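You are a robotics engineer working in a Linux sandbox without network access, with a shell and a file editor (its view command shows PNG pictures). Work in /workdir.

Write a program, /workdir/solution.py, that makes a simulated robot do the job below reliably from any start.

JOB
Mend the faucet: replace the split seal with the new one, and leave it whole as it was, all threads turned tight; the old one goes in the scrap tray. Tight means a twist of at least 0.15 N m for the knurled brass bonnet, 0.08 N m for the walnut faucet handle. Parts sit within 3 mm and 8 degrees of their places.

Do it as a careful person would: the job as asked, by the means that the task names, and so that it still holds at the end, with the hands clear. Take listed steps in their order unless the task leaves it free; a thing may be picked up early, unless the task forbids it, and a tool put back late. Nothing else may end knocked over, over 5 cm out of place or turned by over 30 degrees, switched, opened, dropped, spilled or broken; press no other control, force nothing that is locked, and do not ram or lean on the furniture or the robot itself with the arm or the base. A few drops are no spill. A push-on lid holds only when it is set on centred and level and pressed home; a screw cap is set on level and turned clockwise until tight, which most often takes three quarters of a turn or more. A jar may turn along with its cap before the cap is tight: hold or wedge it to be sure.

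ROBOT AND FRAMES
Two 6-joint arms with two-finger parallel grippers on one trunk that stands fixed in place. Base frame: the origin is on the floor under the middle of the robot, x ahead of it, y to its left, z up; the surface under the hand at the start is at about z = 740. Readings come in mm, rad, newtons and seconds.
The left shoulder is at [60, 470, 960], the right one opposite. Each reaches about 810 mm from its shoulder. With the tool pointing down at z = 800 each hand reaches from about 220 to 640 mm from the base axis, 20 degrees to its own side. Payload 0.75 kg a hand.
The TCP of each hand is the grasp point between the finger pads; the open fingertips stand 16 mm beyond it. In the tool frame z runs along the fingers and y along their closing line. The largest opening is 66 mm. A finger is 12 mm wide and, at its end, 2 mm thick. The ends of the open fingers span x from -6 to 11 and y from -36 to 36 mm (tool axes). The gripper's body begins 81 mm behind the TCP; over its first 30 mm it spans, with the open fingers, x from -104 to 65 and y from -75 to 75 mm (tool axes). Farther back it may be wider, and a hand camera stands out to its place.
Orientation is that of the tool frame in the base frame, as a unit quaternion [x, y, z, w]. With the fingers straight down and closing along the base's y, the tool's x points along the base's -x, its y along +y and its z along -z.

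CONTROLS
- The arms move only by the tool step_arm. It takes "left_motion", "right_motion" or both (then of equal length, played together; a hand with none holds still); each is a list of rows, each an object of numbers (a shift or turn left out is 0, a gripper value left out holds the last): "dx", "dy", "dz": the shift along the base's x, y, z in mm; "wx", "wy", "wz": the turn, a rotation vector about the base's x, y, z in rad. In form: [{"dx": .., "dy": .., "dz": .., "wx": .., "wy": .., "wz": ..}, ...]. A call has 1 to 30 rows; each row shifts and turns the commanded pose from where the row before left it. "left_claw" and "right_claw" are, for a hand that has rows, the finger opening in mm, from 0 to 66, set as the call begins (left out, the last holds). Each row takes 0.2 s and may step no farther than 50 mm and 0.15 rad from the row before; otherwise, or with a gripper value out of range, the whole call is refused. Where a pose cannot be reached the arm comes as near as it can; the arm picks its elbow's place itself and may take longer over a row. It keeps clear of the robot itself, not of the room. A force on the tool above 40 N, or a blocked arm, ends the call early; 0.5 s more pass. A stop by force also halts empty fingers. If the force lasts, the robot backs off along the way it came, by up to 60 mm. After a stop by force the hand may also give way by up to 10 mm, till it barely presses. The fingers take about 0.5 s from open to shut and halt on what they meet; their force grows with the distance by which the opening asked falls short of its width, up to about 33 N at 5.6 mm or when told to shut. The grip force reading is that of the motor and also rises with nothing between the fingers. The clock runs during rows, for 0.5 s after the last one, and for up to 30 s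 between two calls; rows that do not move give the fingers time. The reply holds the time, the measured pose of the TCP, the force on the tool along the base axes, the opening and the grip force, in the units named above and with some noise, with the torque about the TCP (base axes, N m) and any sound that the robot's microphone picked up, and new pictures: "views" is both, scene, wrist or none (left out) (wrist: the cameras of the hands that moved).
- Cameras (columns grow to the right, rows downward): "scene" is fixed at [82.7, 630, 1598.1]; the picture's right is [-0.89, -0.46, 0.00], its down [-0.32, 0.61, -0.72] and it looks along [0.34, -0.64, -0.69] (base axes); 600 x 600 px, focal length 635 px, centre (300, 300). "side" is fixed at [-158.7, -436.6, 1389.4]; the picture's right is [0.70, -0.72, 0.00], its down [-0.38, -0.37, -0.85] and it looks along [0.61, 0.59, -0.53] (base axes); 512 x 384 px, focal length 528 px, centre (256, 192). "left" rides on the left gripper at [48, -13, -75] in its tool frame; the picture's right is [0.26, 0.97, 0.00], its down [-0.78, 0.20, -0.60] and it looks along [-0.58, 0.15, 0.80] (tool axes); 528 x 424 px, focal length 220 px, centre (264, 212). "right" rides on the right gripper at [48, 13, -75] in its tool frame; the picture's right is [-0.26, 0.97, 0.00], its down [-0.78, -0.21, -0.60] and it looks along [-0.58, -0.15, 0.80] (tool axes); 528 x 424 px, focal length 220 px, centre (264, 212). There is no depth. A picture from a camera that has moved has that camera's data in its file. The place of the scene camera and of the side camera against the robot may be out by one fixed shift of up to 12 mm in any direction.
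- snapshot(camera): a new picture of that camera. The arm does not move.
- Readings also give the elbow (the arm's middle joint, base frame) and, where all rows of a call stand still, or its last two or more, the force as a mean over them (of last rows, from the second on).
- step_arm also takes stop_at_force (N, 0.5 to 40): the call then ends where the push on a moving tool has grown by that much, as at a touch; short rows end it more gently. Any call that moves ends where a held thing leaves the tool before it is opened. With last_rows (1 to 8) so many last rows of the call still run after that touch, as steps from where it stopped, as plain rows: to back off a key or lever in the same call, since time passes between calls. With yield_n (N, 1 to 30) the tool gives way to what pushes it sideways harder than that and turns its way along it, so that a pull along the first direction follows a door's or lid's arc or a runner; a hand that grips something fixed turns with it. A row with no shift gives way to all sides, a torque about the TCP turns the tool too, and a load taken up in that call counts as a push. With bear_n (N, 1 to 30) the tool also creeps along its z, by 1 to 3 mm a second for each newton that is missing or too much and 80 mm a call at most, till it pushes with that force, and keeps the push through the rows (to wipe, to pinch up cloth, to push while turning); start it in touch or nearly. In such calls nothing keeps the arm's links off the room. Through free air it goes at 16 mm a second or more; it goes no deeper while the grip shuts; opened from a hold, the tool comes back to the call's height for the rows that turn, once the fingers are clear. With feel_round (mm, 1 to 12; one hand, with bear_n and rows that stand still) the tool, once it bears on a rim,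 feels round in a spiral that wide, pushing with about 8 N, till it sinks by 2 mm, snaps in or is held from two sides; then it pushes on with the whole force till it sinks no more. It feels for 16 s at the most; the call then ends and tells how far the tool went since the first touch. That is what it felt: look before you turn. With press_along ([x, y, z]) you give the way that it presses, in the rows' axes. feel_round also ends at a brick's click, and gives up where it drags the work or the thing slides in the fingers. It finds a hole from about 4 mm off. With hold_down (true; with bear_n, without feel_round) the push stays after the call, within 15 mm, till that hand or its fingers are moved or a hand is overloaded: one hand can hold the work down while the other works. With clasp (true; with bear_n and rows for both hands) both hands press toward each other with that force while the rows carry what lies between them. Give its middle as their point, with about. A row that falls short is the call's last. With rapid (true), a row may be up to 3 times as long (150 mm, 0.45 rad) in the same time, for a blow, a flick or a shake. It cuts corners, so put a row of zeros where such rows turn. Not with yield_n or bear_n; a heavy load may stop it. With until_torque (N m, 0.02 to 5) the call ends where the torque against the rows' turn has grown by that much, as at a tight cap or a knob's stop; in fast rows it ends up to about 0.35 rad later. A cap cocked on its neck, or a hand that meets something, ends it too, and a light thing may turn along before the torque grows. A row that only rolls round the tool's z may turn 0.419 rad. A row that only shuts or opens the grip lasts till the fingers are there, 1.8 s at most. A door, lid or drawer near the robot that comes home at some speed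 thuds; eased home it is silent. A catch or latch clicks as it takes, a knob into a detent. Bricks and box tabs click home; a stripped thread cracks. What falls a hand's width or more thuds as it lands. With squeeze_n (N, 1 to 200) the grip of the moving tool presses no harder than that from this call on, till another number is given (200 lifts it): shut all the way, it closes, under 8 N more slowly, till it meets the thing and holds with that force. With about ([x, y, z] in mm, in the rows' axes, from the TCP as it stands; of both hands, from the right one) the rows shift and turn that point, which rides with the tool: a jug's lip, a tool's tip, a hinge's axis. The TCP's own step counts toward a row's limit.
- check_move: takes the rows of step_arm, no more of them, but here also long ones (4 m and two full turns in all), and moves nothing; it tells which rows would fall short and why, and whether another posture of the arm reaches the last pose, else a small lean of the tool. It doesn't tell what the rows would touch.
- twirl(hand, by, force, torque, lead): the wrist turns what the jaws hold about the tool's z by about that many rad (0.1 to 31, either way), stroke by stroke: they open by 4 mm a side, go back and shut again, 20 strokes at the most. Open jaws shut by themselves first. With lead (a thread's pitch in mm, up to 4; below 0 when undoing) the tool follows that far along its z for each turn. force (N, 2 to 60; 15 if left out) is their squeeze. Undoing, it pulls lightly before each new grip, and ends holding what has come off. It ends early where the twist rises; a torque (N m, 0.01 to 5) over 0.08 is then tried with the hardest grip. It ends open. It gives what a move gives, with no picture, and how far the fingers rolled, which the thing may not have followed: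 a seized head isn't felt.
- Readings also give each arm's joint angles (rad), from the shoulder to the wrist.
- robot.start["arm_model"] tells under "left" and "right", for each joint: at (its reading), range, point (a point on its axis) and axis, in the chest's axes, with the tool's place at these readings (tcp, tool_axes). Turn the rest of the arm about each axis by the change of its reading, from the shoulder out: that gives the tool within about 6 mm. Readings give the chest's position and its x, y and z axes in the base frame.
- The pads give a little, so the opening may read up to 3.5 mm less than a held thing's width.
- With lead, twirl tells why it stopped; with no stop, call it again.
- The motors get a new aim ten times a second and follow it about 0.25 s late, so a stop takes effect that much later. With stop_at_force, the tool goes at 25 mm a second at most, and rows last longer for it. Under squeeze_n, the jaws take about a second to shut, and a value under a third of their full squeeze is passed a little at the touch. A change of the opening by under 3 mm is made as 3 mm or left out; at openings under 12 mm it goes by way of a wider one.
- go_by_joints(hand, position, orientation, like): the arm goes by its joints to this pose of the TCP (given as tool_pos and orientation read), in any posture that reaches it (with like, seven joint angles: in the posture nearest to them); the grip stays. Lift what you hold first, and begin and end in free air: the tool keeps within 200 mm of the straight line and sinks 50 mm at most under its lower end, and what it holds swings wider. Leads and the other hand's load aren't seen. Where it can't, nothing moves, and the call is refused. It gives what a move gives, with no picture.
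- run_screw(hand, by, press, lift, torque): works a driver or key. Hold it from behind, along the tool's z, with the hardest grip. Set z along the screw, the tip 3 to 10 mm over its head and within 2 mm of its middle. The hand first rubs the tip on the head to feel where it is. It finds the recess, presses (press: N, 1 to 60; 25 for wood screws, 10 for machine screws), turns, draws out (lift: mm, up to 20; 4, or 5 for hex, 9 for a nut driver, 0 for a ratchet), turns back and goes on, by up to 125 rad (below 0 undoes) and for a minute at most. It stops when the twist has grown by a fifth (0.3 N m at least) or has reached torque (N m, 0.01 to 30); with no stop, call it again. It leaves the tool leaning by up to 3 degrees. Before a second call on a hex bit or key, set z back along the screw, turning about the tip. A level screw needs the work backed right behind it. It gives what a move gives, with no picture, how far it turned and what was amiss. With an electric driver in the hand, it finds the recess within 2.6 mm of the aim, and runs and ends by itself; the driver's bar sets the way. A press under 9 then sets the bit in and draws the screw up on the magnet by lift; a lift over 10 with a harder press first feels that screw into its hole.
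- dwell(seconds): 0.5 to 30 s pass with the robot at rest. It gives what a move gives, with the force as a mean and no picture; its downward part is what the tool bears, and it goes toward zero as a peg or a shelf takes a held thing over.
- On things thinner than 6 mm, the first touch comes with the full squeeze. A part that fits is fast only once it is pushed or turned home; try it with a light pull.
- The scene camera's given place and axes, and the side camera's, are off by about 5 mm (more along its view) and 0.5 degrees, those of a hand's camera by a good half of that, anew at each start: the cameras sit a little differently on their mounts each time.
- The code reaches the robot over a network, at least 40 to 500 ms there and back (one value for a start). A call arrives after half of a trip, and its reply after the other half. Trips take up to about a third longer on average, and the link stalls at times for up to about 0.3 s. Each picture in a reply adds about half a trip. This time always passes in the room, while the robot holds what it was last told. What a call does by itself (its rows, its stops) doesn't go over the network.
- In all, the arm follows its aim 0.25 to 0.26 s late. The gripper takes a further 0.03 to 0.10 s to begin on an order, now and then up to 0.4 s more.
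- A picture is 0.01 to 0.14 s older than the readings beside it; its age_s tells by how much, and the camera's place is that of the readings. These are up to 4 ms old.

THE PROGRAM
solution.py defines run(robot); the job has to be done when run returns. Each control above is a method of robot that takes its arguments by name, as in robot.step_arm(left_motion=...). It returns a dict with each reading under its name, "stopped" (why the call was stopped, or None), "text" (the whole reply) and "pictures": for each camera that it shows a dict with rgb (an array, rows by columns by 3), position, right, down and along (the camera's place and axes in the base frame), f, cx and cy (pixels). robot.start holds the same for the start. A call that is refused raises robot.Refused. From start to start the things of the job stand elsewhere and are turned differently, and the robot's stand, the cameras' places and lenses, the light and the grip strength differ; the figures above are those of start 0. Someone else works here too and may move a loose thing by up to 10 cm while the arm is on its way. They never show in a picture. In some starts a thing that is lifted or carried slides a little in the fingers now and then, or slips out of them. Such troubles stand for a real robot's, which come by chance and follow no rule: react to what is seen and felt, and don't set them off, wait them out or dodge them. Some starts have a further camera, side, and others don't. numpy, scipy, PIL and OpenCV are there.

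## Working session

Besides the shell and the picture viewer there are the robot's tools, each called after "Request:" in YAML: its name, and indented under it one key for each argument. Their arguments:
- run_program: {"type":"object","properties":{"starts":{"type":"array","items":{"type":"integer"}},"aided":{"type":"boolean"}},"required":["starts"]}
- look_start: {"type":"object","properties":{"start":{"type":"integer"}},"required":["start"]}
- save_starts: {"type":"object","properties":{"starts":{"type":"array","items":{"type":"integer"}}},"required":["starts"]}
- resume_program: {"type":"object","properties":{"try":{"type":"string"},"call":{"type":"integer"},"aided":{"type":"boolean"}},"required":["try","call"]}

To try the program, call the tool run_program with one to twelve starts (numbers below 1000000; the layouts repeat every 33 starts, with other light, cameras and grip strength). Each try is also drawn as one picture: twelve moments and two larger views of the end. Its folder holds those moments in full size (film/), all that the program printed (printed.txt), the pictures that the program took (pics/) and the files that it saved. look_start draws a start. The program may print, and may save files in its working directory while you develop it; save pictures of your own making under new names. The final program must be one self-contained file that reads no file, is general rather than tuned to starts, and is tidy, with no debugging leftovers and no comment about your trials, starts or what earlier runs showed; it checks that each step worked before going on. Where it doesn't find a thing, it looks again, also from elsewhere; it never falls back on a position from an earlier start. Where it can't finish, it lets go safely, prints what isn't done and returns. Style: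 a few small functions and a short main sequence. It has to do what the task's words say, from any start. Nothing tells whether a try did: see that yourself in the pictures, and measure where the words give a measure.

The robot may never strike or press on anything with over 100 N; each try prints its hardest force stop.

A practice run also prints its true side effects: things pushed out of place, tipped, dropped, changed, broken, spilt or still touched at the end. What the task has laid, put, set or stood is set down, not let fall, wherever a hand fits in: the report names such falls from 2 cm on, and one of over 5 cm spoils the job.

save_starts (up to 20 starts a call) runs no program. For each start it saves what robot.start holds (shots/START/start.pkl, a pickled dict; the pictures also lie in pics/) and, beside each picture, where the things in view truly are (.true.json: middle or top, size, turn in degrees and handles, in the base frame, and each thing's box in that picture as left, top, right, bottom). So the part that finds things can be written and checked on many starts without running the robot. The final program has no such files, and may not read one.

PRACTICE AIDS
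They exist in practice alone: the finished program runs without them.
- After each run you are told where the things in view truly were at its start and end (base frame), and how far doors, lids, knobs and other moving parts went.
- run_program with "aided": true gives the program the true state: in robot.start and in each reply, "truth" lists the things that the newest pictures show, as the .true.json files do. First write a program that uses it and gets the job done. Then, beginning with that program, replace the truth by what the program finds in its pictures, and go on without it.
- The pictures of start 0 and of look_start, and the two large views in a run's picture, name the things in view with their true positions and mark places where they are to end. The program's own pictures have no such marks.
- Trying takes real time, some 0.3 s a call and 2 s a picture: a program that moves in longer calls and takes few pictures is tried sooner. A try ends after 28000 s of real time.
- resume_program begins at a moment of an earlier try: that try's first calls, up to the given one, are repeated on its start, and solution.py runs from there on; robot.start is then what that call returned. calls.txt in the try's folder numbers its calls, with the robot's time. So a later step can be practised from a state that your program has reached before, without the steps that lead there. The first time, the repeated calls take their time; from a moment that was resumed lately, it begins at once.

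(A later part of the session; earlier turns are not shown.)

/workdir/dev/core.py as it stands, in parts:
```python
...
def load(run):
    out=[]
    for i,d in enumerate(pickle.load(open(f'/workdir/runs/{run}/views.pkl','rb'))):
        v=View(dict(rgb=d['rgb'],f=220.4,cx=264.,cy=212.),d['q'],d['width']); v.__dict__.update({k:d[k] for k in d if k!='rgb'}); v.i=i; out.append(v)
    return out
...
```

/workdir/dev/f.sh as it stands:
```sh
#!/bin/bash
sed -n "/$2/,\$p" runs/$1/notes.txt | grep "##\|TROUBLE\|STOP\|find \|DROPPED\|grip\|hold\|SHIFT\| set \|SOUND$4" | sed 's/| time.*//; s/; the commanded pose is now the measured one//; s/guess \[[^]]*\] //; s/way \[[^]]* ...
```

Request:
run_program:
  starts: [36,46,50,77,78,79,80,81]
  aided: true

```text
start 36: the program ran to its end; ended at 1118 s after 486 calls; force stops 0; side effects: kt bonnet on the floor; picture: runs/031_start36/film.png
truly, at the start (base frame, mm): new seal middle [279.0, -37.0, 744.0], turned -103.0 degrees; knurled brass bonnet middle [370.0, 60.0, 845.0], turned -90.0 degrees; walnut faucet handle middle [370.0, 60.0, 908.0], turned -90.0 degrees; scrap top [371.0, -173.0, 744.0], turned 35.0 degrees; scrap tray middle [371.0, -173.0, 753.0], turned 35.0 degrees; leaflet middle [585.0, 152.0, 873.0], turned -86.0 degrees; peg board middle [328.0, 342.0, 751.0], turned -110.0 degrees
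truly, at the end (base frame, mm): new seal middle [279.0, -37.0, 744.0], turned -103.0 degrees; white friction ring middle [370.0, 60.0, 853.0], turned -90.0 degrees; knurled brass bonnet middle [432.0, 853.0, 15.0], turned 128.0 degrees; walnut faucet handle middle [221.0, 27.0, 755.0], turned 110.0 degrees; split seal middle [370.0, 60.0, 845.0], turned -90.0 degrees; scrap top [371.0, -173.0, 744.0], turned 35.0 degrees; peg board middle [330.0, 347.0, 751.0], turned -111.0 degrees; scrap tray middle [371.0, -173.0, 753.0], turned 35.0 degrees
Trying again: INJECTED drop of the handle
Trying again: INJECTED drop of the bonnet
Trying again: the bonnet is nowhere to be seen
Trying again: the bonnet is nowhere to be seen
Trying again: the bonnet is nowhere to be seen
Trying again: the bonnet is nowhere to be seen
Trying again: the bonnet is nowhere to be seen
Trying again: the bonnet is nowhere to be seen
Trying again: the bonnet is nowhere to be seen
Stopped: giving up on the bonnet. Not done: park the bonnet, park the friction ring, discard the split seal, mount the new seal, mount the friction ring, mount the bonnet, mount the handle.
cpu 227 s, 106 views

start 46: the program ran to its end; ended at 1403 s after 696 calls; force stops 0; side effects: none; picture: runs/031_start46/film.png
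truly, at the start (base frame, mm): new seal middle [311.0, -34.0, 744.0], turned -20.0 degrees; knurled brass bonnet middle [420.0, 110.0, 845.0], turned -90.0 degrees; walnut faucet handle middle [420.0, 110.0, 908.0], turned -90.0 degrees; scrap top [462.0, -85.0, 744.0], turned -101.0 degrees; scrap tray middle [462.0, -85.0, 753.0], turned -101.0 degrees
truly, at the end (base frame, mm): new seal middle [420.0, 109.0, 844.0], turned -1.0 degrees; knurled brass bonnet middle [420.0, 110.0, 846.0], turned 4.0 degrees; walnut faucet handle middle [420.0, 110.0, 908.0], turned 58.0 degrees; split seal middle [462.0, -84.0, 748.0], turned -29.0 degrees; scrap top [462.0, -85.0, 744.0], turned -101.0 degrees; peg board middle [423.0, 397.0, 751.0], turned -72.0 degrees
Trying again: INJECTED drop of the handle
The faucet is mended.
cpu 57 s, 77 views

start 50: the program ran to its end; ended at 1985 s after 897 calls; force stops 0; side effects: kt split on the floor; kt split was dropped, not set down; picture: runs/031_start50/film.png
truly, at the start (base frame, mm): new seal middle [443.0, -51.0, 744.0], turned -25.0 degrees; knurled brass bonnet middle [470.0, 60.0, 845.0], turned -90.0 degrees; walnut faucet handle middle [470.0, 60.0, 908.0], turned -90.0 degrees; scrap top [415.0, -187.0, 744.0], turned 42.0 degrees; scrap tray middle [415.0, -187.0, 753.0], turned 42.0 degrees
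truly, at the end (base frame, mm): new seal middle [443.0, -51.0, 744.0], turned -25.0 degrees; white friction ring middle [380.0, 147.0, 744.0], turned -90.0 degrees; knurled brass bonnet middle [408.0, 195.0, 756.0], turned -123.0 degrees; walnut faucet handle middle [358.0, 109.0, 755.0], turned -137.0 degrees; scrap top [415.0, -187.0, 744.0], turned 42.0 degrees; peg board middle [464.0, 325.0, 751.0], turned -90.0 degrees; scrap tray middle [415.0, -187.0, 753.0], turned 42.0 degrees
Trying again: INJECTED drop of the handle
Trying again: INJECTED drop of the bonnet
Trying again: INJECTED drop of the friction ring
Trying again: INJECTED drop of the split seal
Trying again: the split seal is nowhere to be seen
Trying again: the split seal is nowhere to be seen
Trying again: the split seal is nowhere to be seen
Trying again: the split seal is nowhere to be seen
Trying again: the split seal is nowhere to be seen
Trying again: the split seal is nowhere to be seen
Trying again: the split seal is nowhere to be seen
Stopped: giving up on the split seal. Not done: discard the split seal, mount the new seal, mount the friction ring, mount the bonnet, mount the handle.
cpu 396 s, 178 views

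start 77: the program ran to its end; ended at 1923 s after 1243 calls; force stops 0; side effects: none; picture: runs/031_start77/film.png
truly, at the start (base frame, mm): new seal middle [326.0, -15.0, 744.0], turned 55.0 degrees; knurled brass bonnet middle [470.0, 60.0, 845.0], turned -90.0 degrees; walnut faucet handle middle [470.0, 60.0, 908.0], turned -90.0 degrees; scrap top [465.0, -191.0, 744.0], turned -3.0 degrees; peg board middle [337.0, 201.0, 751.0], turned -106.0 degrees; scrap tray middle [465.0, -191.0, 753.0], turned -3.0 degrees
truly, at the end (base frame, mm): new seal middle [470.0, 60.0, 844.0], turned 67.0 degrees; knurled brass bonnet middle [470.0, 60.0, 846.0], turned 81.0 degrees; walnut faucet handle middle [470.0, 60.0, 908.0], turned 103.0 degrees; split seal middle [470.0, -198.0, 748.0], turned -66.0 degrees; scrap top [465.0, -191.0, 744.0], turned -3.0 degrees; peg board middle [337.0, 201.0, 751.0], turned -106.0 degrees; scrap tray middle [465.0, -191.0, 753.0], turned -3.0 degrees
Trying again: INJECTED drop of the bonnet
Trying again: the handle is not where it was
Trying again: the handle does not come into the left hand
Trying again: the handle does not come into the left hand
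The faucet is mended.
cpu 223 s, 162 views

start 78: the program ran to its end; ended at 2312 s after 1224 calls; force stops 0; side effects: none; picture: runs/031_start78/film.png
truly, at the start (base frame, mm): new seal middle [443.0, -84.0, 744.0], turned 145.0 degrees; knurled brass bonnet middle [420.0, 10.0, 845.0], turned -90.0 degrees; walnut faucet handle middle [420.0, 10.0, 908.0], turned -90.0 degrees; scrap top [414.0, -234.0, 744.0], turned -101.0 degrees; scrap tray middle [414.0, -234.0, 753.0], turned -101.0 degrees; peg board middle [335.0, 217.0, 751.0], turned -66.0 degrees; leaflet middle [612.0, 41.0, 873.0], turned -91.0 degrees
truly, at the end (base frame, mm): new seal middle [421.0, 10.0, 845.0], turned 72.0 degrees; white friction ring middle [421.0, 9.0, 853.0], turned -98.0 degrees; knurled brass bonnet middle [184.0, 198.0, 756.0], turned 153.0 degrees; walnut faucet handle middle [319.0, 36.0, 782.0], turned -110.0 degrees; split seal middle [412.0, -242.0, 748.0], turned -174.0 degrees; scrap top [414.0, -234.0, 744.0], turned -101.0 degrees; peg board middle [337.0, 219.0, 751.0], turned -65.0 degrees; scrap tray middle [414.0, -234.0, 753.0], turned -101.0 degrees
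Trying again: INJECTED drop of the handle
Trying again: INJECTED drop of the new seal
Trying again: INJECTED drop of the bonnet
Trying again: the left arm was stopped (stopped in row 5 (left hand): the held thing left the tool; the commanded pose is now the measured one)
Trying again: the bonnet is not where it was
Trying again: the bonnet is not where it was
Trying again: something is in the way of the left hand
Trying again: the bonnet is nowhere to be seen
Trying again: the bonnet is nowhere to be seen
Trying again: the bonnet is nowhere to be seen
Stopped: giving up on the bonnet. Not done: mount the bonnet, mount the handle.
cpu 245 s, 184 views

start 79: the program ran to its end; ended at 1812 s after 1213 calls; force stops 0; side effects: none; picture: runs/031_start79/film.png
truly, at the start (base frame, mm): new seal middle [311.0, -34.0, 744.0], turned -20.0 degrees; knurled brass bonnet middle [420.0, 110.0, 845.0], turned -90.0 degrees; walnut faucet handle middle [420.0, 110.0, 908.0], turned -90.0 degrees; scrap top [462.0, -85.0, 744.0], turned -101.0 degrees; scrap tray middle [462.0, -85.0, 753.0], turned -101.0 degrees; peg board middle [423.0, 397.0, 751.0], turned -72.0 degrees
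truly, at the end (base frame, mm): new seal middle [419.0, 110.0, 845.0], turned -1.0 degrees; knurled brass bonnet middle [420.0, 110.0, 846.0], turned 16.0 degrees; walnut faucet handle middle [420.0, 110.0, 908.0], turned 157.0 degrees; split seal middle [461.0, -87.0, 748.0], turned -1.0 degrees; scrap top [463.0, -85.0, 744.0], turned -101.0 degrees; peg board middle [423.0, 397.0, 751.0], turned -72.0 degrees
Trying again: INJECTED drop of the bonnet
Trying again: INJECTED drop of the new seal
Trying again: the bonnet does not come into the left hand
The faucet is mended.
cpu 186 s, 156 views

start 80: the program ran to its end; ended at 838 s after 388 calls; force stops 0; side effects: kt split was dropped, not set down; picture: runs/031_start80/film.png
truly, at the start (base frame, mm): new seal middle [531.0, 24.0, 744.0], turned -28.0 degrees; knurled brass bonnet middle [470.0, 160.0, 845.0], turned -90.0 degrees; walnut faucet handle middle [470.0, 160.0, 908.0], turned -90.0 degrees; scrap top [372.0, -25.0, 744.0], turned 39.0 degrees; scrap tray middle [372.0, -25.0, 753.0], turned 39.0 degrees
truly, at the end (base frame, mm): new seal middle [531.0, 24.0, 744.0], turned -28.0 degrees; white friction ring middle [325.0, 136.0, 744.0], turned -56.0 degrees; knurled brass bonnet middle [361.0, 267.0, 755.0], turned 111.0 degrees; walnut faucet handle middle [396.0, 67.0, 755.0], turned 47.0 degrees; split seal middle [404.0, -39.0, 748.0], turned -108.0 degrees; scrap top [372.0, -25.0, 744.0], turned 39.0 degrees; peg board middle [484.0, 403.0, 751.0], turned -114.0 degrees
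Trying again: INJECTED drop of the handle
Trying again: the place for the bonnet has changed
Trying again: INJECTED drop of the friction ring
Trying again: INJECTED drop of the split seal
Trying again: the right camera sees too little of the faucet
Trying again: no hand gets at the split seal
Trying again: no hand gets at the split seal
Trying again: no hand gets at the split seal
Trying again: the split seal is not where it was
Trying again: the split seal is not where it was
Trying again: the split seal is not where it was
Stopped: giving up on the split seal. Not done: discard the split seal, mount the new seal, mount the friction ring, mount the bonnet, mount the handle.
cpu 83 s, 62 views

start 81: the program ran to its end; ended at 1524 s after 958 calls; force stops 0; side effects: none; picture: runs/031_start81/film.png
truly, at the start (base frame, mm): new seal middle [352.0, -13.0, 744.0], turned -139.0 degrees; knurled brass bonnet middle [470.0, 60.0, 845.0], turned -90.0 degrees; walnut faucet handle middle [470.0, 60.0, 908.0], turned -90.0 degrees; scrap top [351.0, -209.0, 744.0], turned 150.0 degrees; scrap tray middle [351.0, -209.0, 753.0], turned 150.0 degrees; peg board middle [400.0, 313.0, 751.0], turned -74.0 degrees
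truly, at the end (base frame, mm): knurled brass bonnet middle [470.0, 60.0, 846.0], turned -11.0 degrees; walnut faucet handle middle [470.0, 60.0, 908.0], turned -106.0 degrees; split seal middle [351.0, -217.0, 748.0], turned -13.0 degrees; scrap top [351.0, -209.0, 744.0], turned 150.0 degrees; peg board middle [400.0, 313.0, 751.0], turned -74.0 degrees; scrap tray middle [351.0, -209.0, 753.0], turned 150.0 degrees
Trying again: INJECTED drop of the new seal
Trying again: the bonnet is not where it was
The faucet is mended.
cpu 49 s, 78 views
```

```bash
cd /workdir; echo ==80; sed -n '/DROPPED split/,$p' runs/031_start80/notes.txt | grep "##\|TROUBLE\|STOP\|find \|DROPPED\|plate\|errors\|fingers\|move r" | sed 's/| time.*//; s/guess \[[^]]*\] //; s/way \[[^]]*\] //; s/dq \[[^]]*\] //; s/  */ /g; s/\[ /[/g' | cut -c1-150 | head -70
```

```text
==80
254 DROPPED split seal at [-90.9 -170.6 159.3 -0. 0.1]
254 TROUBLE INJECTED drop of the split seal truly [-66. -199. 4.]
257 ## seek split seal t=541
260 find split seal score 0.39 [-160.7 -189.1 9.7] axis [1. 0.3 0. ] truly [-66. -199. 4.]
260 find split seal score 0.53 [-71.1 -116.1 9.7] axis [0.5 0.9 0. ] truly [-66. -199. 4.]
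260 find split seal score 0.28 [-123.7 -146.1 9.7] axis [0.4 -0.9 0. ] truly [-66. -199. 4.]
260 ## examine split seal t=548
266 find split seal score 0.35 [-82.5 -120.9 9.7] axis [0.5 -0.8 0. ] truly [-66. -199. 4.]
267 ## survey t=581
268 move r [-139.3 -227.3 254. 0.9 0. ] miss [0.3 1.2 -0. ] Fz -7.20 tw -0.00 w 66.00
270 move r [-171.5 -184.1 254. -0.9 0. ] miss [-0.9 2.2 0.8] Fz -4.40 tw -0.02 w 66.00
272 move r [-93.4 -267.2 254. -1.8 0. ] miss [1.1 -0.6 1. ] Fz 5.30 tw 0.01 w 66.00
274 move r [-96.7 -253.4 244. 0. 0.3] miss [0.5 -1.2 -0.3] Fz 3.30 tw 0.05 w 66.00
276 move r [-128.1 -304.6 154. 0.3 0. ] miss [-0.4 0.4 -0.2] Fz 3.30 tw -0.04 w 66.00
278 move r [-213.3 -252.3 154. -0.3 0. ] miss [1.3 0.4 1.3] Fz -1.40 tw 0.02 w 66.00
279 plate 178 188
279 errors 1 med 0.09 [3.2 20.3 -3.4] [0.1 0. -1.2 -0.2 -0.2 4.4 -2.5 1.5] [-0.2 0.1 0.2] [-0. 0. 0.]
280 move r [-155. -252.9 244. 0. -0.1] miss [1.8 1.3 -0.2] Fz -5.70 tw -0.00 w 66.00
281 plate 153 153
281 errors 2 med 0.08 [3.3 20.1 -3.6] [0.1 -0. -1.4 -0.2 -0.2 4.3 -2.5 1.5] [-0.2 0.1 0.2] [-0. 0. 0.]
281 TROUBLE the right camera sees too little of the faucet truly [-66. -199. 4.]
284 move r [-157.4 -254.1 274.1 0. -0.2] miss [0.8 -0. 0.2] Fz -7.40 tw -0.03 w 66.00
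284 ## survey t=614
285 move r [-137. -206.9 254. 0.9 0. ] miss [0.9 -0.2 1.3] Fz -5.20 tw -0.04 w 66.00
286 plate 127 142
286 errors 3 med 0.08 [-0.2 21.4 -2. ] [0.1 0. -1.8 -0.2 -0.2 4.3 -2.5 1.2] [-1.5 -4.3 1.6] [-0. -0.1 -0.1]
287 move r [-167.7 -162.6 254. -0.9 0. ] miss [0.4 0.6 1.1] Fz -7.00 tw 0.05 w 66.00
289 move r [-92.5 -248.4 254. -1.8 0. ] miss [0.4 -0.8 0.4] Fz 4.40 tw -0.02 w 66.00
291 move r [-95.3 -234.5 244. 0. 0.3] miss [1.7 -1.4 -0.8] Fz 3.30 tw 0.03 w 66.00
292 plate 126 132
292 errors 4 med 0.08 [0.1 19.5 1.3] [0. -0. -1.5 -0.1 -0.3 4.5 -2.7 1.3] [-1.9 -3.4 5.7] [0.1 -0.1 -0.1]
293 move r [-128.4 -284.5 154. 0.3 0. ] miss [1.4 -0.2 -1.1] Fz 3.50 tw -0.07 w 66.00
294 plate 163 171
294 errors 5 med 0.09 [0.1 19.9 1.9] [-0. -0. -1.5 -0.1 -0.4 4.5 -2.5 1.4] [-1.6 -3.1 5.9] [-0. -0.2 -0.1]
295 move r [-211.8 -229.3 154. -0.3 0. ] miss [2. 0.2 0.4] Fz -1.60 tw 0.08 w 66.00
296 plate 174 180
296 errors 6 med 0.09 [-0.2 19.5 1.5] [-0. -0. -1.5 -0. -0.5 4.5 -2.6 1.4] [-1.8 -3. 5.5] [0. -0.2 -0.1]
297 move r [-153.6 -231.9 244. 0. -0.1] miss [1.2 0.5 -0.6] Fz -6.90 tw 0.00 w 66.00
298 plate 153 153
298 errors 7 med 0.09 [-1.2 19.2 3. ] [-0. -0. -1.5 0.1 -0.6 4.5 -2.6 1.4] [-1.7 -3.5 5.7] [0. -0.2 -0.1]
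298 fingers [-1.9 -2.7 4.9] 80
298 errors 7 med 0.09 [-1.4 18.5 2.4] [0. 0. -1.4 0.2 -0.7 4.5 -2.6 1.4] [-2. -2.4 4.8] [0. -0.3 -0.1]
298 TROUBLE no hand gets at the split seal truly [-66. -199. 4.]
301 move r [-154.9 -232.8 274. 0. -0.2] miss [0.8 1. -0.1] Fz -7.40 tw -0.10 w 66.00
301 ## seek split seal t=646
303 move r [-251. -294.8 242.5 0. 0. ] miss [0.1 -1. -3.1] Fz 0.90 tw -0.02 w 59.80
304 find split seal score 0.41 [-251.5 -329.2 4.5] axis [0. 0. 1.] truly [-66. -199. 4.]
304 find split seal score 0.49 [-68.8 -199.2 13.7] axis [0.3 -1. 0. ] truly [-66. -199. 4.]
304 find split seal score 0.31 [-157.4 -193. 4.5] axis [0. 0. 1.] truly [-66. -199. 4.]
304 ## examine split seal t=651
306 move r [-68.8 -199.2 54. -1. 0. ] miss [1.5 -1.2 -0.3] Fz 4.80 tw 0.00 w 59.80
309 move r [-68.8 -199.2 54. 1. 0. ] miss [-1.1 0.8 0. ] Fz 4.50 tw -0.01 w 59.80
310 find split seal score 0.59 [-65.8 -199. 8.5] axis [0. 0. 1.] truly [-66. -199. 4.]
310 TROUBLE no hand gets at the split seal truly [-66. -199. 4.]
313 move r [-67.7 -200. 84. 1.1 -0. ] miss [1.8 1.1 4.6] Fz -8.00 tw 0.01 w 59.80
313 ## seek split seal t=680
315 move r [-251. -294.8 242.5 0. 0. ] miss [1.3 -1.2 -3.5] Fz 0.40 tw 0.04 w 59.80
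316 find split seal score 0.39 [-251.7 -329.3 4.5] axis [0. 0. 1.] truly [-66. -199. 4.]
316 find split seal score 0.35 [-164.2 -194.4 21.7] axis [-1. 0.2 0. ] truly [-66. -199. 4.]
316 find split seal score 0.46 [-66.1 -203.9 13.7] axis [0.9 -0.5 0. ] truly [-66. -199. 4.]
316 ## examine split seal t=686
318 move r [-66.1 -203.9 54. -1. 0. ] miss [1.6 -0.7 1.8] Fz 3.30 tw -0.04 w 59.80
321 move r [-66.1 -203.9 54. 1. 0. ] miss [-1.5 0.5 -0.1] Fz 4.40 tw 0.03 w 59.80
322 find split seal score 0.56 [-65.6 -199.4 8.5] axis [0. 0. 1.] truly [-66. -199. 4.]
322 TROUBLE no hand gets at the split seal truly [-66. -199. 4.]
325 move r [-64.6 -204.4 84.1 1.1 -0. ] miss [1.1 0.6 4.8] Fz -6.10 tw -0.01 w 59.80
325 ## seek split seal t=714
327 move r [-251. -294.8 242.5 0. 0. ] miss [0.1 -1.8 -3.2] Fz 1.10 tw 0.00 w 59.80
328 find split seal score 0.41 [-251. -328.3 4.5] axis [0. 0. 1.] truly [-66. -199. 4.]
328 find split seal score 0.47 [-65.4 -203.7 13.7] axis [-0.9 0.4 0. ] truly [-66. -199. 4.]
```

```bash
cd /workdir && echo ==77; dev/f.sh 031_start77 'TROUBLE the handle is not' 60; echo ==79; dev/f.sh 031_start79 '## on friction' 50
```

```text
==77
674 TROUBLE the handle is not where it was truly [39. 128. -6.] tilt 85
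677 ## seek handle t=980
680 find handle score 0.45 [37.5 128.5 16.6] axis [0.8 -0.6 0.1] truly [39. 128. -6.] tilt 85
680 find handle score 0.34 [-254.3 111.6 11.9] axis [-0. 1. 0.1] truly [39. 128. -6.] tilt 85
680 find handle score 0.49 [248.2 -373.5 19.3] axis [1. -0.2 0.1] truly [39. 128. -6.] tilt 85
680 ## examine handle t=985
686 find handle score 0.57 [39.4 127.2 15.7] axis [0.8 -0.6 0.1] truly [39. 128. -6.] tilt 85
686 ## pick handle t=1007
689 find handle score 0.44 [39.2 127.7 15.9] axis [0.8 -0.6 0.1] truly [39. 128. -6.] tilt 85
703 find handle score 0.43 [40.5 126.9 15.9] axis [0.8 -0.6 0.1] truly [39. 128. -6.] tilt 85
704 grip handle point [24.3 -0. 1.2] upright 1.76 truly [40. 129. -6.] tilt 86
706 hold handle 0.24 [-1.1 0.2 -2.1] at [5.2 155.8 41.5] truly [38. 129. 21.] tilt 86
706 SHIFTED 0.28 [0.8 -0.6 0. ] [1.6 156.2 44.4]
706 ## set handle t=1032
708 view 69 set handle
708 hold handle 0.28 [0.7 -0.8 0.6] at [-3.1 130.3 108.3] truly [34. 105. 86.] tilt 83
710 view 70 set handle
710 hold handle 0.29 [0.1 -0.7 -0.2] at [-3.3 129.4 41. ] truly [33. 104. 18.] tilt 83
715 set handle [-0.1 131.1 13.8 0. 0.3] upright 1.77 truly [37. 105. -6.] tilt 85
719 view 71 set handle
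719 find handle score 0.18 [3.4 128.2 42. ] axis [0. 0. 1.] truly [37. 105. -6.] tilt 85
719 ## seek handle t=1046
722 find handle score 0.40 [28.5 109.8 16.5] axis [0.8 -0.6 0.1] truly [37. 105. -6.] tilt 85
722 find handle score 0.37 [-253.3 84. 14.6] axis [0. -1. 0.1] truly [37. 105. -6.] tilt 85
722 find handle score 0.32 [-255.5 110.8 24.5] axis [-0. 1. 0.1] truly [37. 105. -6.] tilt 85
722 ## examine handle t=1053
727 find handle score 0.56 [37.2 104.7 16.3] axis [0.8 -0.6 0.1] truly [37. 105. -6.] tilt 85
727 ## pick handle t=1071
730 find handle score 0.42 [36.7 104.9 16.5] axis [0.8 -0.6 0.1] truly [37. 105. -6.] tilt 85
735 find handle score 0.41 [37.7 105. 16.2] axis [0.8 -0.6 0.1] truly [37. 105. -6.] tilt 85
736 grip handle point [26.2 0. 2. ] upright 1.75 truly [38. 104. -6.] tilt 85
738 hold handle 0.27 [0.1 -1.4 0.5] at [2.2 130.5 41.3] truly [36. 107. 22.] tilt 86
738 ## set handle t=1088
740 view 78 set handle
740 hold handle 0.30 [-0.6 0.3 -1.1] at [-3.4 133.7 110.1] truly [32. 110. 90.] tilt 85
740 SHIFTED 0.34 [0.8 -0.5 -0.2] [-1.2 129. 132.1]
742 view 79 set handle
742 hold handle 0.24 [-0.3 0.1 -1.4] at [-2.7 132.4 42.8] truly [30. 110. 0.] tilt 84
742 SHIFTED 0.30 [0.8 -0.6 0. ] [-5.2 134.1 26.9]
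747 set handle [-1. 130.9 19. -0. 0.3] upright 1.83 truly [34. 106. -6.] tilt 85
751 view 80 set handle
751 find handle score 0.18 [8.5 125.7 42. ] axis [0. 0. 1.] truly [34. 106. -6.] tilt 85
751 ## seek handle t=1100
754 find handle score 0.35 [-254.4 109.9 12.5] axis [-0. 1. 0.1] truly [34. 106. -6.] tilt 85
754 find handle score 0.39 [25.9 109.5 16.2] axis [0.9 -0.5 0.1] truly [34. 106. -6.] tilt 85
754 find handle score 0.37 [-253.8 84.2 13.2] axis [-0. -1. 0.1] truly [34. 106. -6.] tilt 85
754 ## examine handle t=1107
759 find handle score 0.57 [34.9 105.6 16.3] axis [0.8 -0.6 0.1] truly [34. 106. -6.] tilt 85
759 ## pick handle t=1124
762 find handle score 0.43 [34.3 105.8 16.5] axis [0.8 -0.6 0.1] truly [34. 106. -6.] tilt 85
773 find handle score 0.39 [33.3 107.1 16.7] axis [0.8 -0.6 0.1] truly [34. 106. -6.] tilt 85
774 grip handle point [27.5 0. -0.1] upright 1.77 truly [35. 106. -6.] tilt 86
776 hold handle 0.27 [-1.4 0.1 -0.2] at [-2.9 132.5 41.7] truly [33. 108. 19.] tilt 86
776 ## set handle t=1146
778 view 87 set handle
778 hold handle 0.31 [-0.2 0.2 -1. ] at [-29.1 132.2 110. ] truly [7. 106. 88.] tilt 83
778 SHIFTED 0.42 [0.8 -0.6 0. ] [-35.6 133.8 116.4]
780 view 88 set handle
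780 hold handle 0.35 [0.3 -1.4 0.5] at [-31.1 132.1 41.4] truly [10. 103. 13.] tilt 83
785 set handle [-28.4 130.2 19.4 0. 0.3] upright 1.83 truly [13. 101. -6.] tilt 85
==79
437 ## on friction ring t=687
438 ## pick bonnet t=687
441 find bonnet score 0.57 [-25.1 81.3 15.6] axis [1. -0.2 0. ] truly [-26. 81. -7.] tilt 90
452 find bonnet score 0.44 [-24.1 81.3 15.6] axis [0.9 -0.3 0. ] truly [-26. 81. -7.] tilt 90
453 grip bonnet point [18. 0. -1.1] upright 1.95 truly [-24. 82. -7.] tilt 90
455 hold bonnet 0.47 [1.2 0.6 2.2] at [-36.7 84.3 44.9] truly [-24. 82. 24.] tilt 90
455 ## set bonnet t=705
457 view 65 set bonnet
457 hold bonnet 0.49 [-0.9 0.3 -1.5] at [-65.3 109.2 111.2] truly [-59. 96. 86.] tilt 93
459 view 66 set bonnet
459 hold bonnet 0.43 [-0.6 0.3 -0.3] at [-66.4 108.8 43.2] truly [-60. 96. 21.] tilt 63
464 set bonnet [-64.9 107.8 14. -0.4 0.8] upright 1.95 truly [-59. 95. -7.] tilt 70
468 view 67 set bonnet
468 find bonnet score 0.34 [-60.4 97.4 15.5] axis [0. 0. 1.] truly [-56. 90. -7.] tilt 90
468 ## seek bonnet t=723
471 find bonnet score 0.62 [-55.5 89.8 15.6] axis [0.5 -0.9 0. ] truly [-56. 90. -7.] tilt 90
471 find bonnet score 0.20 [242.1 -373.3 27.5] axis [0. 0. 1.] truly [-56. 90. -7.] tilt 90
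471 find bonnet score 0.15 [-52. -360.6 15.5] axis [0. 0. 1.] truly [-56. 90. -7.] tilt 90
471 ## examine bonnet t=729
476 find bonnet score 0.59 [-55.5 89.8 15.6] axis [0.5 -0.9 0. ] truly [-56. 90. -7.] tilt 90
476 ## pick bonnet t=747
479 find bonnet score 0.60 [-55.4 90. 15.6] axis [0.5 -0.9 0. ] truly [-56. 90. -7.] tilt 90
493 find bonnet score 0.49 [-54.5 87.1 15.6] axis [0.5 -0.9 0. ] truly [-56. 90. -7.] tilt 90
494 grip bonnet point [16.1 -0. -0.6] upright 1.96 truly [-55. 89. -7.] tilt 90
496 hold bonnet 0.47 [0. -0.1 1. ] at [-61.2 100.5 46.3] truly [-55. 90. 24.] tilt 90
496 ## set bonnet t=773
498 view 74 set bonnet
498 hold bonnet 0.48 [0.9 0.6 -1.3] at [-68.5 109.4 107.9] truly [-63. 97. 84.] tilt 94
500 view 75 set bonnet
500 hold bonnet 0.40 [0.6 0.6 0.9] at [-68.3 107.3 40.8] truly [-64. 98. 21.] tilt 65
512 set bonnet [-65.3 105.1 12.2 -0.3 0.8] upright 1.96 truly [-61. 96. -7.] tilt 69
516 view 76 set bonnet
516 find bonnet score 0.39 [-60.6 92.9 15.5] axis [0. 0. 1.] truly [-59. 90. -7.] tilt 90
516 ## seek bonnet t=794
519 find bonnet score 0.60 [-58.2 89.6 15.6] axis [0.5 -0.9 0. ] truly [-59. 90. -7.] tilt 90
519 find bonnet score 0.22 [244.8 -371.5 27.6] axis [0.3 1. 0. ] truly [-59. 90. -7.] tilt 90
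519 find bonnet score 0.20 [-139. -360.2 15.5] axis [0. 0. 1.] truly [-59. 90. -7.] tilt 90
519 ## examine bonnet t=800
524 find bonnet score 0.60 [-58.5 89.7 15.6] axis [0.5 -0.9 0. ] truly [-59. 90. -7.] tilt 90
524 ## pick bonnet t=820
527 find bonnet score 0.60 [-58.3 89.8 15.6] axis [0.5 -0.9 0. ] truly [-59. 90. -7.] tilt 90
538 find bonnet score 0.48 [-57.2 87.3 15.6] axis [0.5 -0.8 0. ] truly [-59. 90. -7.] tilt 90
539 grip bonnet point [16.5 -0. -0.2] upright 1.96 truly [-59. 90. -7.] tilt 90
541 hold bonnet 0.46 [0.5 -0.4 0.1] at [-66.5 100.3 45.4] truly [-60. 90. 23.] tilt 90
541 ## set bonnet t=842
543 view 83 set bonnet
543 hold bonnet 0.48 [0.8 0.8 -1.1] at [-68.7 110.3 108.6] truly [-63. 98. 85.] tilt 95
545 view 84 set bonnet
545 hold bonnet 0.40 [0.6 0.8 0.7] at [-68.2 109.4 41.4] truly [-64. 99. 22.] tilt 66
557 set bonnet [-64.9 107.8 13.2 -0.3 0.8] upright 1.96 truly [-61. 98. -6.] tilt 67
```

```bash
cd /workdir && awk '$1>=664 && $1<=678' runs/031_start77/notes.txt | grep -v "view \|plate\|errors" | sed 's/way \[[^]]*\] //; s/dq \[[^]]*\] //; s/| time.*//; s/  */ /g; s/\[ /[/g' | cut -c1-150; grep " set handle \[" runs/031_start77/notes.txt | sed 's/  */ /g' | cut -c1-130; echo; grep -h "TROUBLE.*not where it was" runs/02[3-7]*/notes.txt runs/030*/notes.txt runs/031_start81/notes.txt | sed 's/  */ /g' | cut -c1-130; echo == 78; dev/f.sh 031_start78 'DROPPED bonnet' 40
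```

```text
664 STOP stopped in row 14 (left hand): the torque grew by the amount asked; the commanded pose is now the measured one [-0.1 -2. 89.8 -0.6 0.3] 30.40
664 move l [0. 0. 87.5 -0.9 0.2] miss [0.1 2. -2.3] way 0.50 Fz 4.10 tw -0.19 w 30.40
664 stroke bonnet 0.90 -0.63 height 90.05 truly [0. 0. 90.]
665 move l [0. 0. 90.1 -0.7 0.2] miss [0.3 1.8 0.2] Fz -0.10 tw 0.30 w 30.40
666 move l [0. 0. 90.1 -0.8 0.2] miss [0.5 1.5 0.1] Fz 0.20 tw 0.40 w 30.40
667 move l [-0. 0. 90.1 -0.9 0.2] miss [0.5 0.3 0.2] Fz 0.20 tw 0.37 w 30.70
669 claw 49.20 200 w 48.80 0.00 moved [0.7 1.3 -0.3]
670 move l [-0.5 -0.3 137.8 -0.8 0.2] miss [-0.5 -3.6 3.6] Fz -6.20 tw 0.01 w 48.80
670 ## on bonnet t=970
671 on stem bonnet [54. 53.7 51.9 37.5] [0.2 -0.4 89.6] thought 90.05 truly [0. 0. 90.]
671 ## pick handle t=970
672 claw 49.60 200 w 48.80 0.00 moved [0. -0. 0.1]
673 move l [-1.3 129.7 50. 0. 0.3] miss [1.7 0.4 -0. ] Fz 5.80 tw 0.04 w 48.80
674 find handle guess [-1.3 129.7] score 0.21 [12.6 132.2 42. ] axis [0. 0. 1.] truly [39. 128. -6.] tilt 85
674 TROUBLE the handle is not where it was truly [39. 128. -6.] tilt 85
676 claw 48.80 200 w 48.80 0.10 moved [0. 0. 0.]
677 move l [-3. 129.3 80. 0. 0.3] miss [2.2 -2.9 0.4] Fz -8.40 tw 0.05 w 48.80
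677 ## seek handle t=980
678 claw 60 200 w 59.70 0.10 moved [-0.1 0. 0.7]
160 set handle [ -0.5 129.2 -1.4 0. 0.4] upright 0.35 truly [ -1. 130. 0.]
715 set handle [ -0.1 131.1 13.8 0. 0.3] upright 1.77 truly [ 37. 105. -6.] tilt 85
747 set handle [ -1. 130.9 19. -0. 0.3] upright 1.83 truly [ 34. 106. -6.] tilt 85
785 set handle [-28.4 130.2 19.4 0. 0.3] upright 1.83 truly [ 13. 101. -6.] tilt 85
821 set handle [ 0.9 130.9 18.6 -2.4 0.1] upright 1.58 truly [-46. 127. -6.] tilt 84
856 set handle [ -2. 131.2 12.5 0.4 0.2] upright -1.24 truly [-42. 141. -4.] tilt 86
892 set handle [ -1.3 131.2 11.2 0.3 0.3] upright -1.23 truly [-42. 141. -8.] tilt 85
924 set handle [-41.7 124.8 12.2 -1.7 0.2] upright -1.23 truly [-11. 152. -5.] tilt 85
957 set handle [ -1.1 130.5 11.3 -1. -0. ] upright -1.48 truly [ 2. 172. -10.] tilt 85
990 set handle [ -1.8 131.1 12.4 -1. -0. ] upright -1.49 truly [ 1. 173. -10.] tilt 85
1035 set handle [ -1.6 130.8 0.5 -0.7 0.9] upright 0.90 truly [ -2. 132. 0.]

402 TROUBLE the friction ring is not where it was truly [ 71. 111. 0.]
562 TROUBLE the handle is not where it was truly [-117. -2. 0.]
570 TROUBLE the handle is not where it was truly [-117. -2. 0.]
583 TROUBLE the handle is not where it was truly [-117. -2. 0.]
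591 TROUBLE the handle is not where it was truly [-117. -2. 0.]
604 TROUBLE the handle is not where it was truly [-117. -2. 0.]
612 TROUBLE the handle is not where it was truly [-117. -2. 0.]
561 TROUBLE the bonnet is not where it was truly [-35. 381. 0.]
573 TROUBLE the bonnet is not where it was truly [-35. 381. 0.]
585 TROUBLE the bonnet is not where it was truly [-35. 381. 0.]
597 TROUBLE the bonnet is not where it was truly [-35. 381. 0.]
609 TROUBLE the bonnet is not where it was truly [-35. 381. 0.]
621 TROUBLE the bonnet is not where it was truly [-35. 381. 0.]
526 TROUBLE the bonnet is not where it was truly [ 6. 290. 0.]
713 TROUBLE the handle is not where it was truly [ 2. 129. 0.]
721 TROUBLE the handle is not where it was truly [ 2. 129. 0.]
737 TROUBLE the handle is not where it was truly [ 2. 129. 0.]
753 TROUBLE the handle is not where it was truly [ 2. 129. 0.]
777 TROUBLE the handle is not where it was truly [ 2. 129. 0.]
270 TROUBLE the split seal is not where it was truly [-157. -65. 0.]
276 TROUBLE the split seal is not where it was truly [-160. -53. 0.]
437 TROUBLE the new seal is not where it was truly [-171. -50. 0.]
312 TROUBLE the new seal is not where it was truly [ -99. -170. 0.] tilt 1
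442 TROUBLE the new seal is not where it was truly [-127. -155. 0.] tilt 5
560 TROUBLE the bonnet is not where it was truly [-203. 162. 0.]
== 78
613 DROPPED bonnet at [-133.8 96.3 159.9 -0.9 0.2]
613 TROUBLE INJECTED drop of the bonnet truly [-153. 134. 0.] tilt 180
616 ## seek bonnet t=1106
619 find bonnet score 0.37 [-136.4 124.3 15.6] axis [-0.9 0.5 0. ] truly [-153. 134. 0.] tilt 180
619 ## examine bonnet t=1111
624 find bonnet score 0.60 [-152.9 133.9 15.5] axis [0. 0. -1.] truly [-153. 134. 0.] tilt 180
624 ## pick bonnet t=1126
628 find bonnet score 0.65 [-153.2 133.1 15.5] axis [0. 0. -1.] truly [-153. 134. 0.] tilt 180
654 find bonnet score 0.63 [-152.5 133.3 15.5] axis [0. 0. -1.] truly [-153. 134. 0.] tilt 180
655 grip bonnet point [-3.6 0. -12.2] upright -2.89 truly [-153. 134. 0.] tilt 179
657 hold bonnet 0.63 [-0.4 -0.1 0.1] at [-156. 133.8 56. ] truly [-155. 134. 25.] tilt 180
657 ## set bonnet t=1175
660 view 77 set bonnet
660 hold bonnet 0.63 [-0.1 0.1 0.2] at [0.2 254.4 104.5] truly [-1. 258. 69.] tilt 165
662 view 78 set bonnet
662 hold bonnet 0.61 [0.1 0.2 -0. ] at [-2.2 254.8 50. ] truly [-7. 266. 17.] tilt 121
673 set bonnet [0.7 256.2 28.5 -0.7 -0.8] upright -2.89 truly [-4. 267. -5.] tilt 118
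677 view 79 set bonnet
677 find bonnet score 0.50 [-0.6 259.6 15.5] axis [0. 0. 1.] truly [0. 257. -4.] tilt 90
677 ## seek bonnet t=1208
680 find bonnet score 0.50 [-0. 257.7 15.6] axis [-0.3 0.9 0. ] truly [0. 257. -4.] tilt 90
680 ## examine bonnet t=1215
685 find bonnet score 0.54 [0.1 257.8 15.6] axis [-0.3 0.9 0. ] truly [0. 257. -4.] tilt 90
685 ## pick bonnet t=1230
689 find bonnet score 0.43 [1.1 256.2 15.6] axis [-0.3 0.9 0. ] truly [0. 257. -4.] tilt 90
700 find bonnet score 0.44 [1.5 255.3 15.6] axis [-0.3 0.9 0. ] truly [0. 257. -4.] tilt 90
701 grip bonnet point [-12.2 -0. 18.7] upright -0.87 truly [1. 257. -4.] tilt 90
703 hold bonnet 0.41 [0.1 0.2 0.1] at [7. 239.9 49. ] truly [1. 256. 29.] tilt 90
703 ## set bonnet t=1262
706 view 86 set bonnet
706 hold bonnet 0.58 [-1.4 0.2 1.8] at [-148.5 110.6 108.9] truly [-157. 102. 95.] tilt 51
708 view 87 set bonnet
708 hold bonnet 0.61 [-0.3 0.2 -0.6] at [-146.4 112.1 36.3] truly [-151. 107. 29.] tilt 27
714 set bonnet [-145.8 111. 5.2 1.7 -0.4] upright -0.87 truly [-151. 106. -2.] tilt 27
718 view 88 set bonnet
718 find bonnet score 0.65 [-142.3 119.2 15.5] axis [0. 0. 1.] truly [-142. 119. 0.]
718 ## seek bonnet t=1288
721 find bonnet score 0.38 [-141.7 118.7 15.5] axis [0. 0. 1.] truly [-142. 119. 0.]
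721 ## examine bonnet t=1295
726 find bonnet score 0.55 [-141.7 118.8 15.5] axis [0. 0. 1.] truly [-142. 119. 0.]
```

```bash
cd /workdir && awk '$1>=726' runs/031_start78/notes.txt | grep "##\|TROUBLE\|STOP\|find \|DROPPED\|grip\|hold\|SHIFT\| set [a-z]* \[" | sed 's/| time.*//; s/; the commanded pose is now the measured one//; s/guess \[[^]]*\] //; s/  */ /g; s/\[ /[/g' | cut -c1-150 | head -64; python3 - <<'E'
import pickle,numpy as np
V=pickle.load(open('runs/031_start77/views.pkl','rb')); last=None
for v in V[:68]:
    t=v['truth'].get('walnut faucet handle')
    if t and (t['centre'],t['tilt'])!=last: last=(t['centre'],t['tilt']); print(v['call'],t['call'],v['tag'],last)
    seen=t['call']
    if 600<v['call']<680: print('   ',v['call'],seen)
E
```

```text
726 find bonnet score 0.55 [-141.7 118.8 15.5] axis [0. 0. 1.] truly [-142. 119. 0.]
726 ## pick bonnet t=1310
730 find bonnet score 0.61 [-141.6 118.6 15.5] axis [0. 0. 1.] truly [-142. 119. 0.]
735 find bonnet score 0.59 [-141.9 118.6 15.5] axis [0. 0. 1.] truly [-142. 119. 0.]
736 grip bonnet point [5.7 -0. 23.4] upright 0.25 truly [-142. 118. 0.]
738 hold bonnet 0.61 [0.2 0.1 -0. ] at [-144.1 119.4 29.5] truly [-144. 120. 29.] tilt 1
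738 ## put bonnet t=1335
739 STOP stopped in row 5 (left hand): the held thing left the tool [-144.1 118.2 125.1 -1.8 0.3] 0.00 
739 TROUBLE the left arm was stopped (stopped in row 5 (left hand): the held thing left the tool) truly [-172. 61. 0.] tilt 180
742 ## seek bonnet t=1342
745 find bonnet score 0.47 [-171.1 59.5 15.5] axis [0. 0. 1.] truly [-172. 61. 0.] tilt 180
745 ## examine bonnet t=1348
751 find bonnet score 0.64 [-171.7 61.4 15.5] axis [0. -0. -1.] truly [-172. 61. 0.] tilt 180
751 ## pick bonnet t=1365
755 find bonnet score 0.58 [-171.4 62.3 15.5] axis [0. -0. -1.] truly [-172. 61. 0.] tilt 180
781 find bonnet score 0.34 [-168.8 66.2 15.5] axis [0. 0. -1.] truly [-169. 65. 0.] tilt 180
781 TROUBLE the bonnet is not where it was truly [-169. 65. 0.] tilt 180
784 ## pick bonnet t=1422
787 find bonnet score 0.33 [-169.4 65. 15.5] axis [0. -0. -1.] truly [-169. 65. 0.] tilt 180
813 find bonnet score 0.53 [-156.6 68.5 15.5] axis [0. 0. -1.] truly [-157. 68. 0.] tilt 180
813 TROUBLE the bonnet is not where it was truly [-157. 68. 0.] tilt 180
816 ## pick bonnet t=1466
819 find bonnet score 0.59 [-156.8 68.6 15.5] axis [0. 0. -1.] truly [-157. 68. 0.] tilt 180
820 TROUBLE something is in the way of the left hand truly [-159. 67. -2.] tilt 171
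823 ## pick bonnet t=1475
826 find bonnet score 0.58 [-156.6 68.7 15.5] axis [0. -0. -1.] truly [-157. 68. 0.] tilt 180
849 find bonnet score 0.37 [-156.3 72.1 15.5] axis [0. 0. -1.] truly [-157. 68. 0.] tilt 180
850 grip bonnet point [-4. 0. -12.] upright -2.54 truly [-158. 68. 1.] tilt 179
852 hold bonnet 0.36 [-0.9 0.1 -0.1] at [-159.2 74.2 54.8] truly [-160. 72. 24.] tilt 179
852 SHIFTED 0.47 [0. 0.2 -1. ] [-160.6 68.3 55.1]
852 ## set bonnet t=1510
855 hold bonnet 0.49 [-0.2 -0. 0. ] at [-150.9 110.9 102.7] truly [-156. 101. 70.] tilt 145
855 SHIFTED 0.55 [-0.3 -0.5 -0.8] [-152.1 109.2 103.5]
857 hold bonnet 0.58 [-0.1 0.2 0. ] at [-148.5 113.5 45.4] truly [-154. 101. 17.] tilt 121
866 set bonnet [-147.5 110.8 24.8 2.1 -0.4] upright -2.51 truly [-154. 98. -2.] tilt 127
870 find bonnet score 0.54 [-146.4 114.6 15.5] axis [0. 0. 1.] truly [-148. 112. -2.] tilt 90
870 ## seek bonnet t=1540
873 find bonnet score 0.57 [-148.6 111.3 15.6] axis [-0.4 -0.9 0. ] truly [-148. 112. -2.] tilt 90
873 ## examine bonnet t=1549
878 find bonnet score 0.55 [-148.3 111.8 15.6] axis [-0.5 -0.9 0. ] truly [-148. 112. -2.] tilt 90
878 ## pick bonnet t=1564
881 find bonnet score 0.59 [-148.4 112.7 15.6] axis [-0.5 -0.9 0. ] truly [-148. 112. -2.] tilt 90
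892 find bonnet score 0.58 [-148.7 112.6 15.6] axis [-0.5 -0.9 0. ] truly [-148. 112. -2.] tilt 90
893 grip bonnet point [-18.6 0. 1.4] upright -1.70 truly [-148. 112. 0.] tilt 90
895 hold bonnet 0.56 [0.4 0.1 0.2] at [-143.7 128.1 46.6] truly [-150. 114. 30.] tilt 90
895 ## set bonnet t=1592
897 hold bonnet 0.56 [-0.2 0.3 0. ] at [-148.9 113.5 109.2] truly [-155. 100. 90.] tilt 97
899 hold bonnet 0.57 [-0. 0.1 -0.1] at [-146. 111. 45.] truly [-152. 98. 30.] tilt 70
905 set bonnet [-145.9 110.3 11.3 2.1 -0.5] upright -1.70 truly [-153. 97. -1.] tilt 76
909 find bonnet score 0.52 [-161.3 100.2 15.5] axis [0. 0. 1.] truly [-163. 98. -6.] tilt 90
909 ## seek bonnet t=1614
912 find bonnet score 0.59 [-164.1 96.6 15.6] axis [-0.5 -0.9 0. ] truly [-163. 98. -6.] tilt 90
912 ## examine bonnet t=1623
917 find bonnet score 0.55 [-163.3 97.7 15.6] axis [-0.5 -0.9 0. ] truly [-163. 98. -6.] tilt 90
917 ## pick bonnet t=1638
920 find bonnet score 0.59 [-163.2 97.7 15.6] axis [-0.5 -0.9 0. ] truly [-163. 98. -6.] tilt 90
925 find bonnet score 0.53 [-163.6 96.8 15.6] axis [-0.5 -0.9 0. ] truly [-163. 98. -6.] tilt 90
926 grip bonnet point [18.9 -0. -1.3] upright 1.96 truly [-162. 97. -7.] tilt 90
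928 hold bonnet 0.55 [0.7 0.3 -0.1] at [-155.5 111. 46.6] truly [-162. 98. 25.] tilt 90
928 ## set bonnet t=1661
930 hold bonnet 0.56 [0.4 0.4 0.2] at [-144.5 112.6 109.3] truly [-142. 99. 85.] tilt 95
932 hold bonnet 0.43 [-0.1 0.1 1.8] at [-143.6 111. 51.9] truly [-141. 100. 30.] tilt 68
932 SHIFTED 0.49 [0.2 -0.9 0.3] [-143.8 113.6 53.1]
958 set bonnet [-130.6 98.5 35.9 -0.4 0.9] upright 2.04 truly [-128. 86. 15.] tilt 59
4 4 survey ([470.0, 60.0, 908.0], 0)
150 150 take handle ([469.0, 59.0, 934.0], 1)
152 152 set handle ([469.0, 190.0, 893.0], 2)
154 154 set handle ([467.0, 192.0, 815.0], 1)
164 164 set handle ([468.0, 190.0, 782.0], 0)
301 301 seek bonnet ([509.0, 188.0, 755.0], 85)
    671 671
    674 674
```

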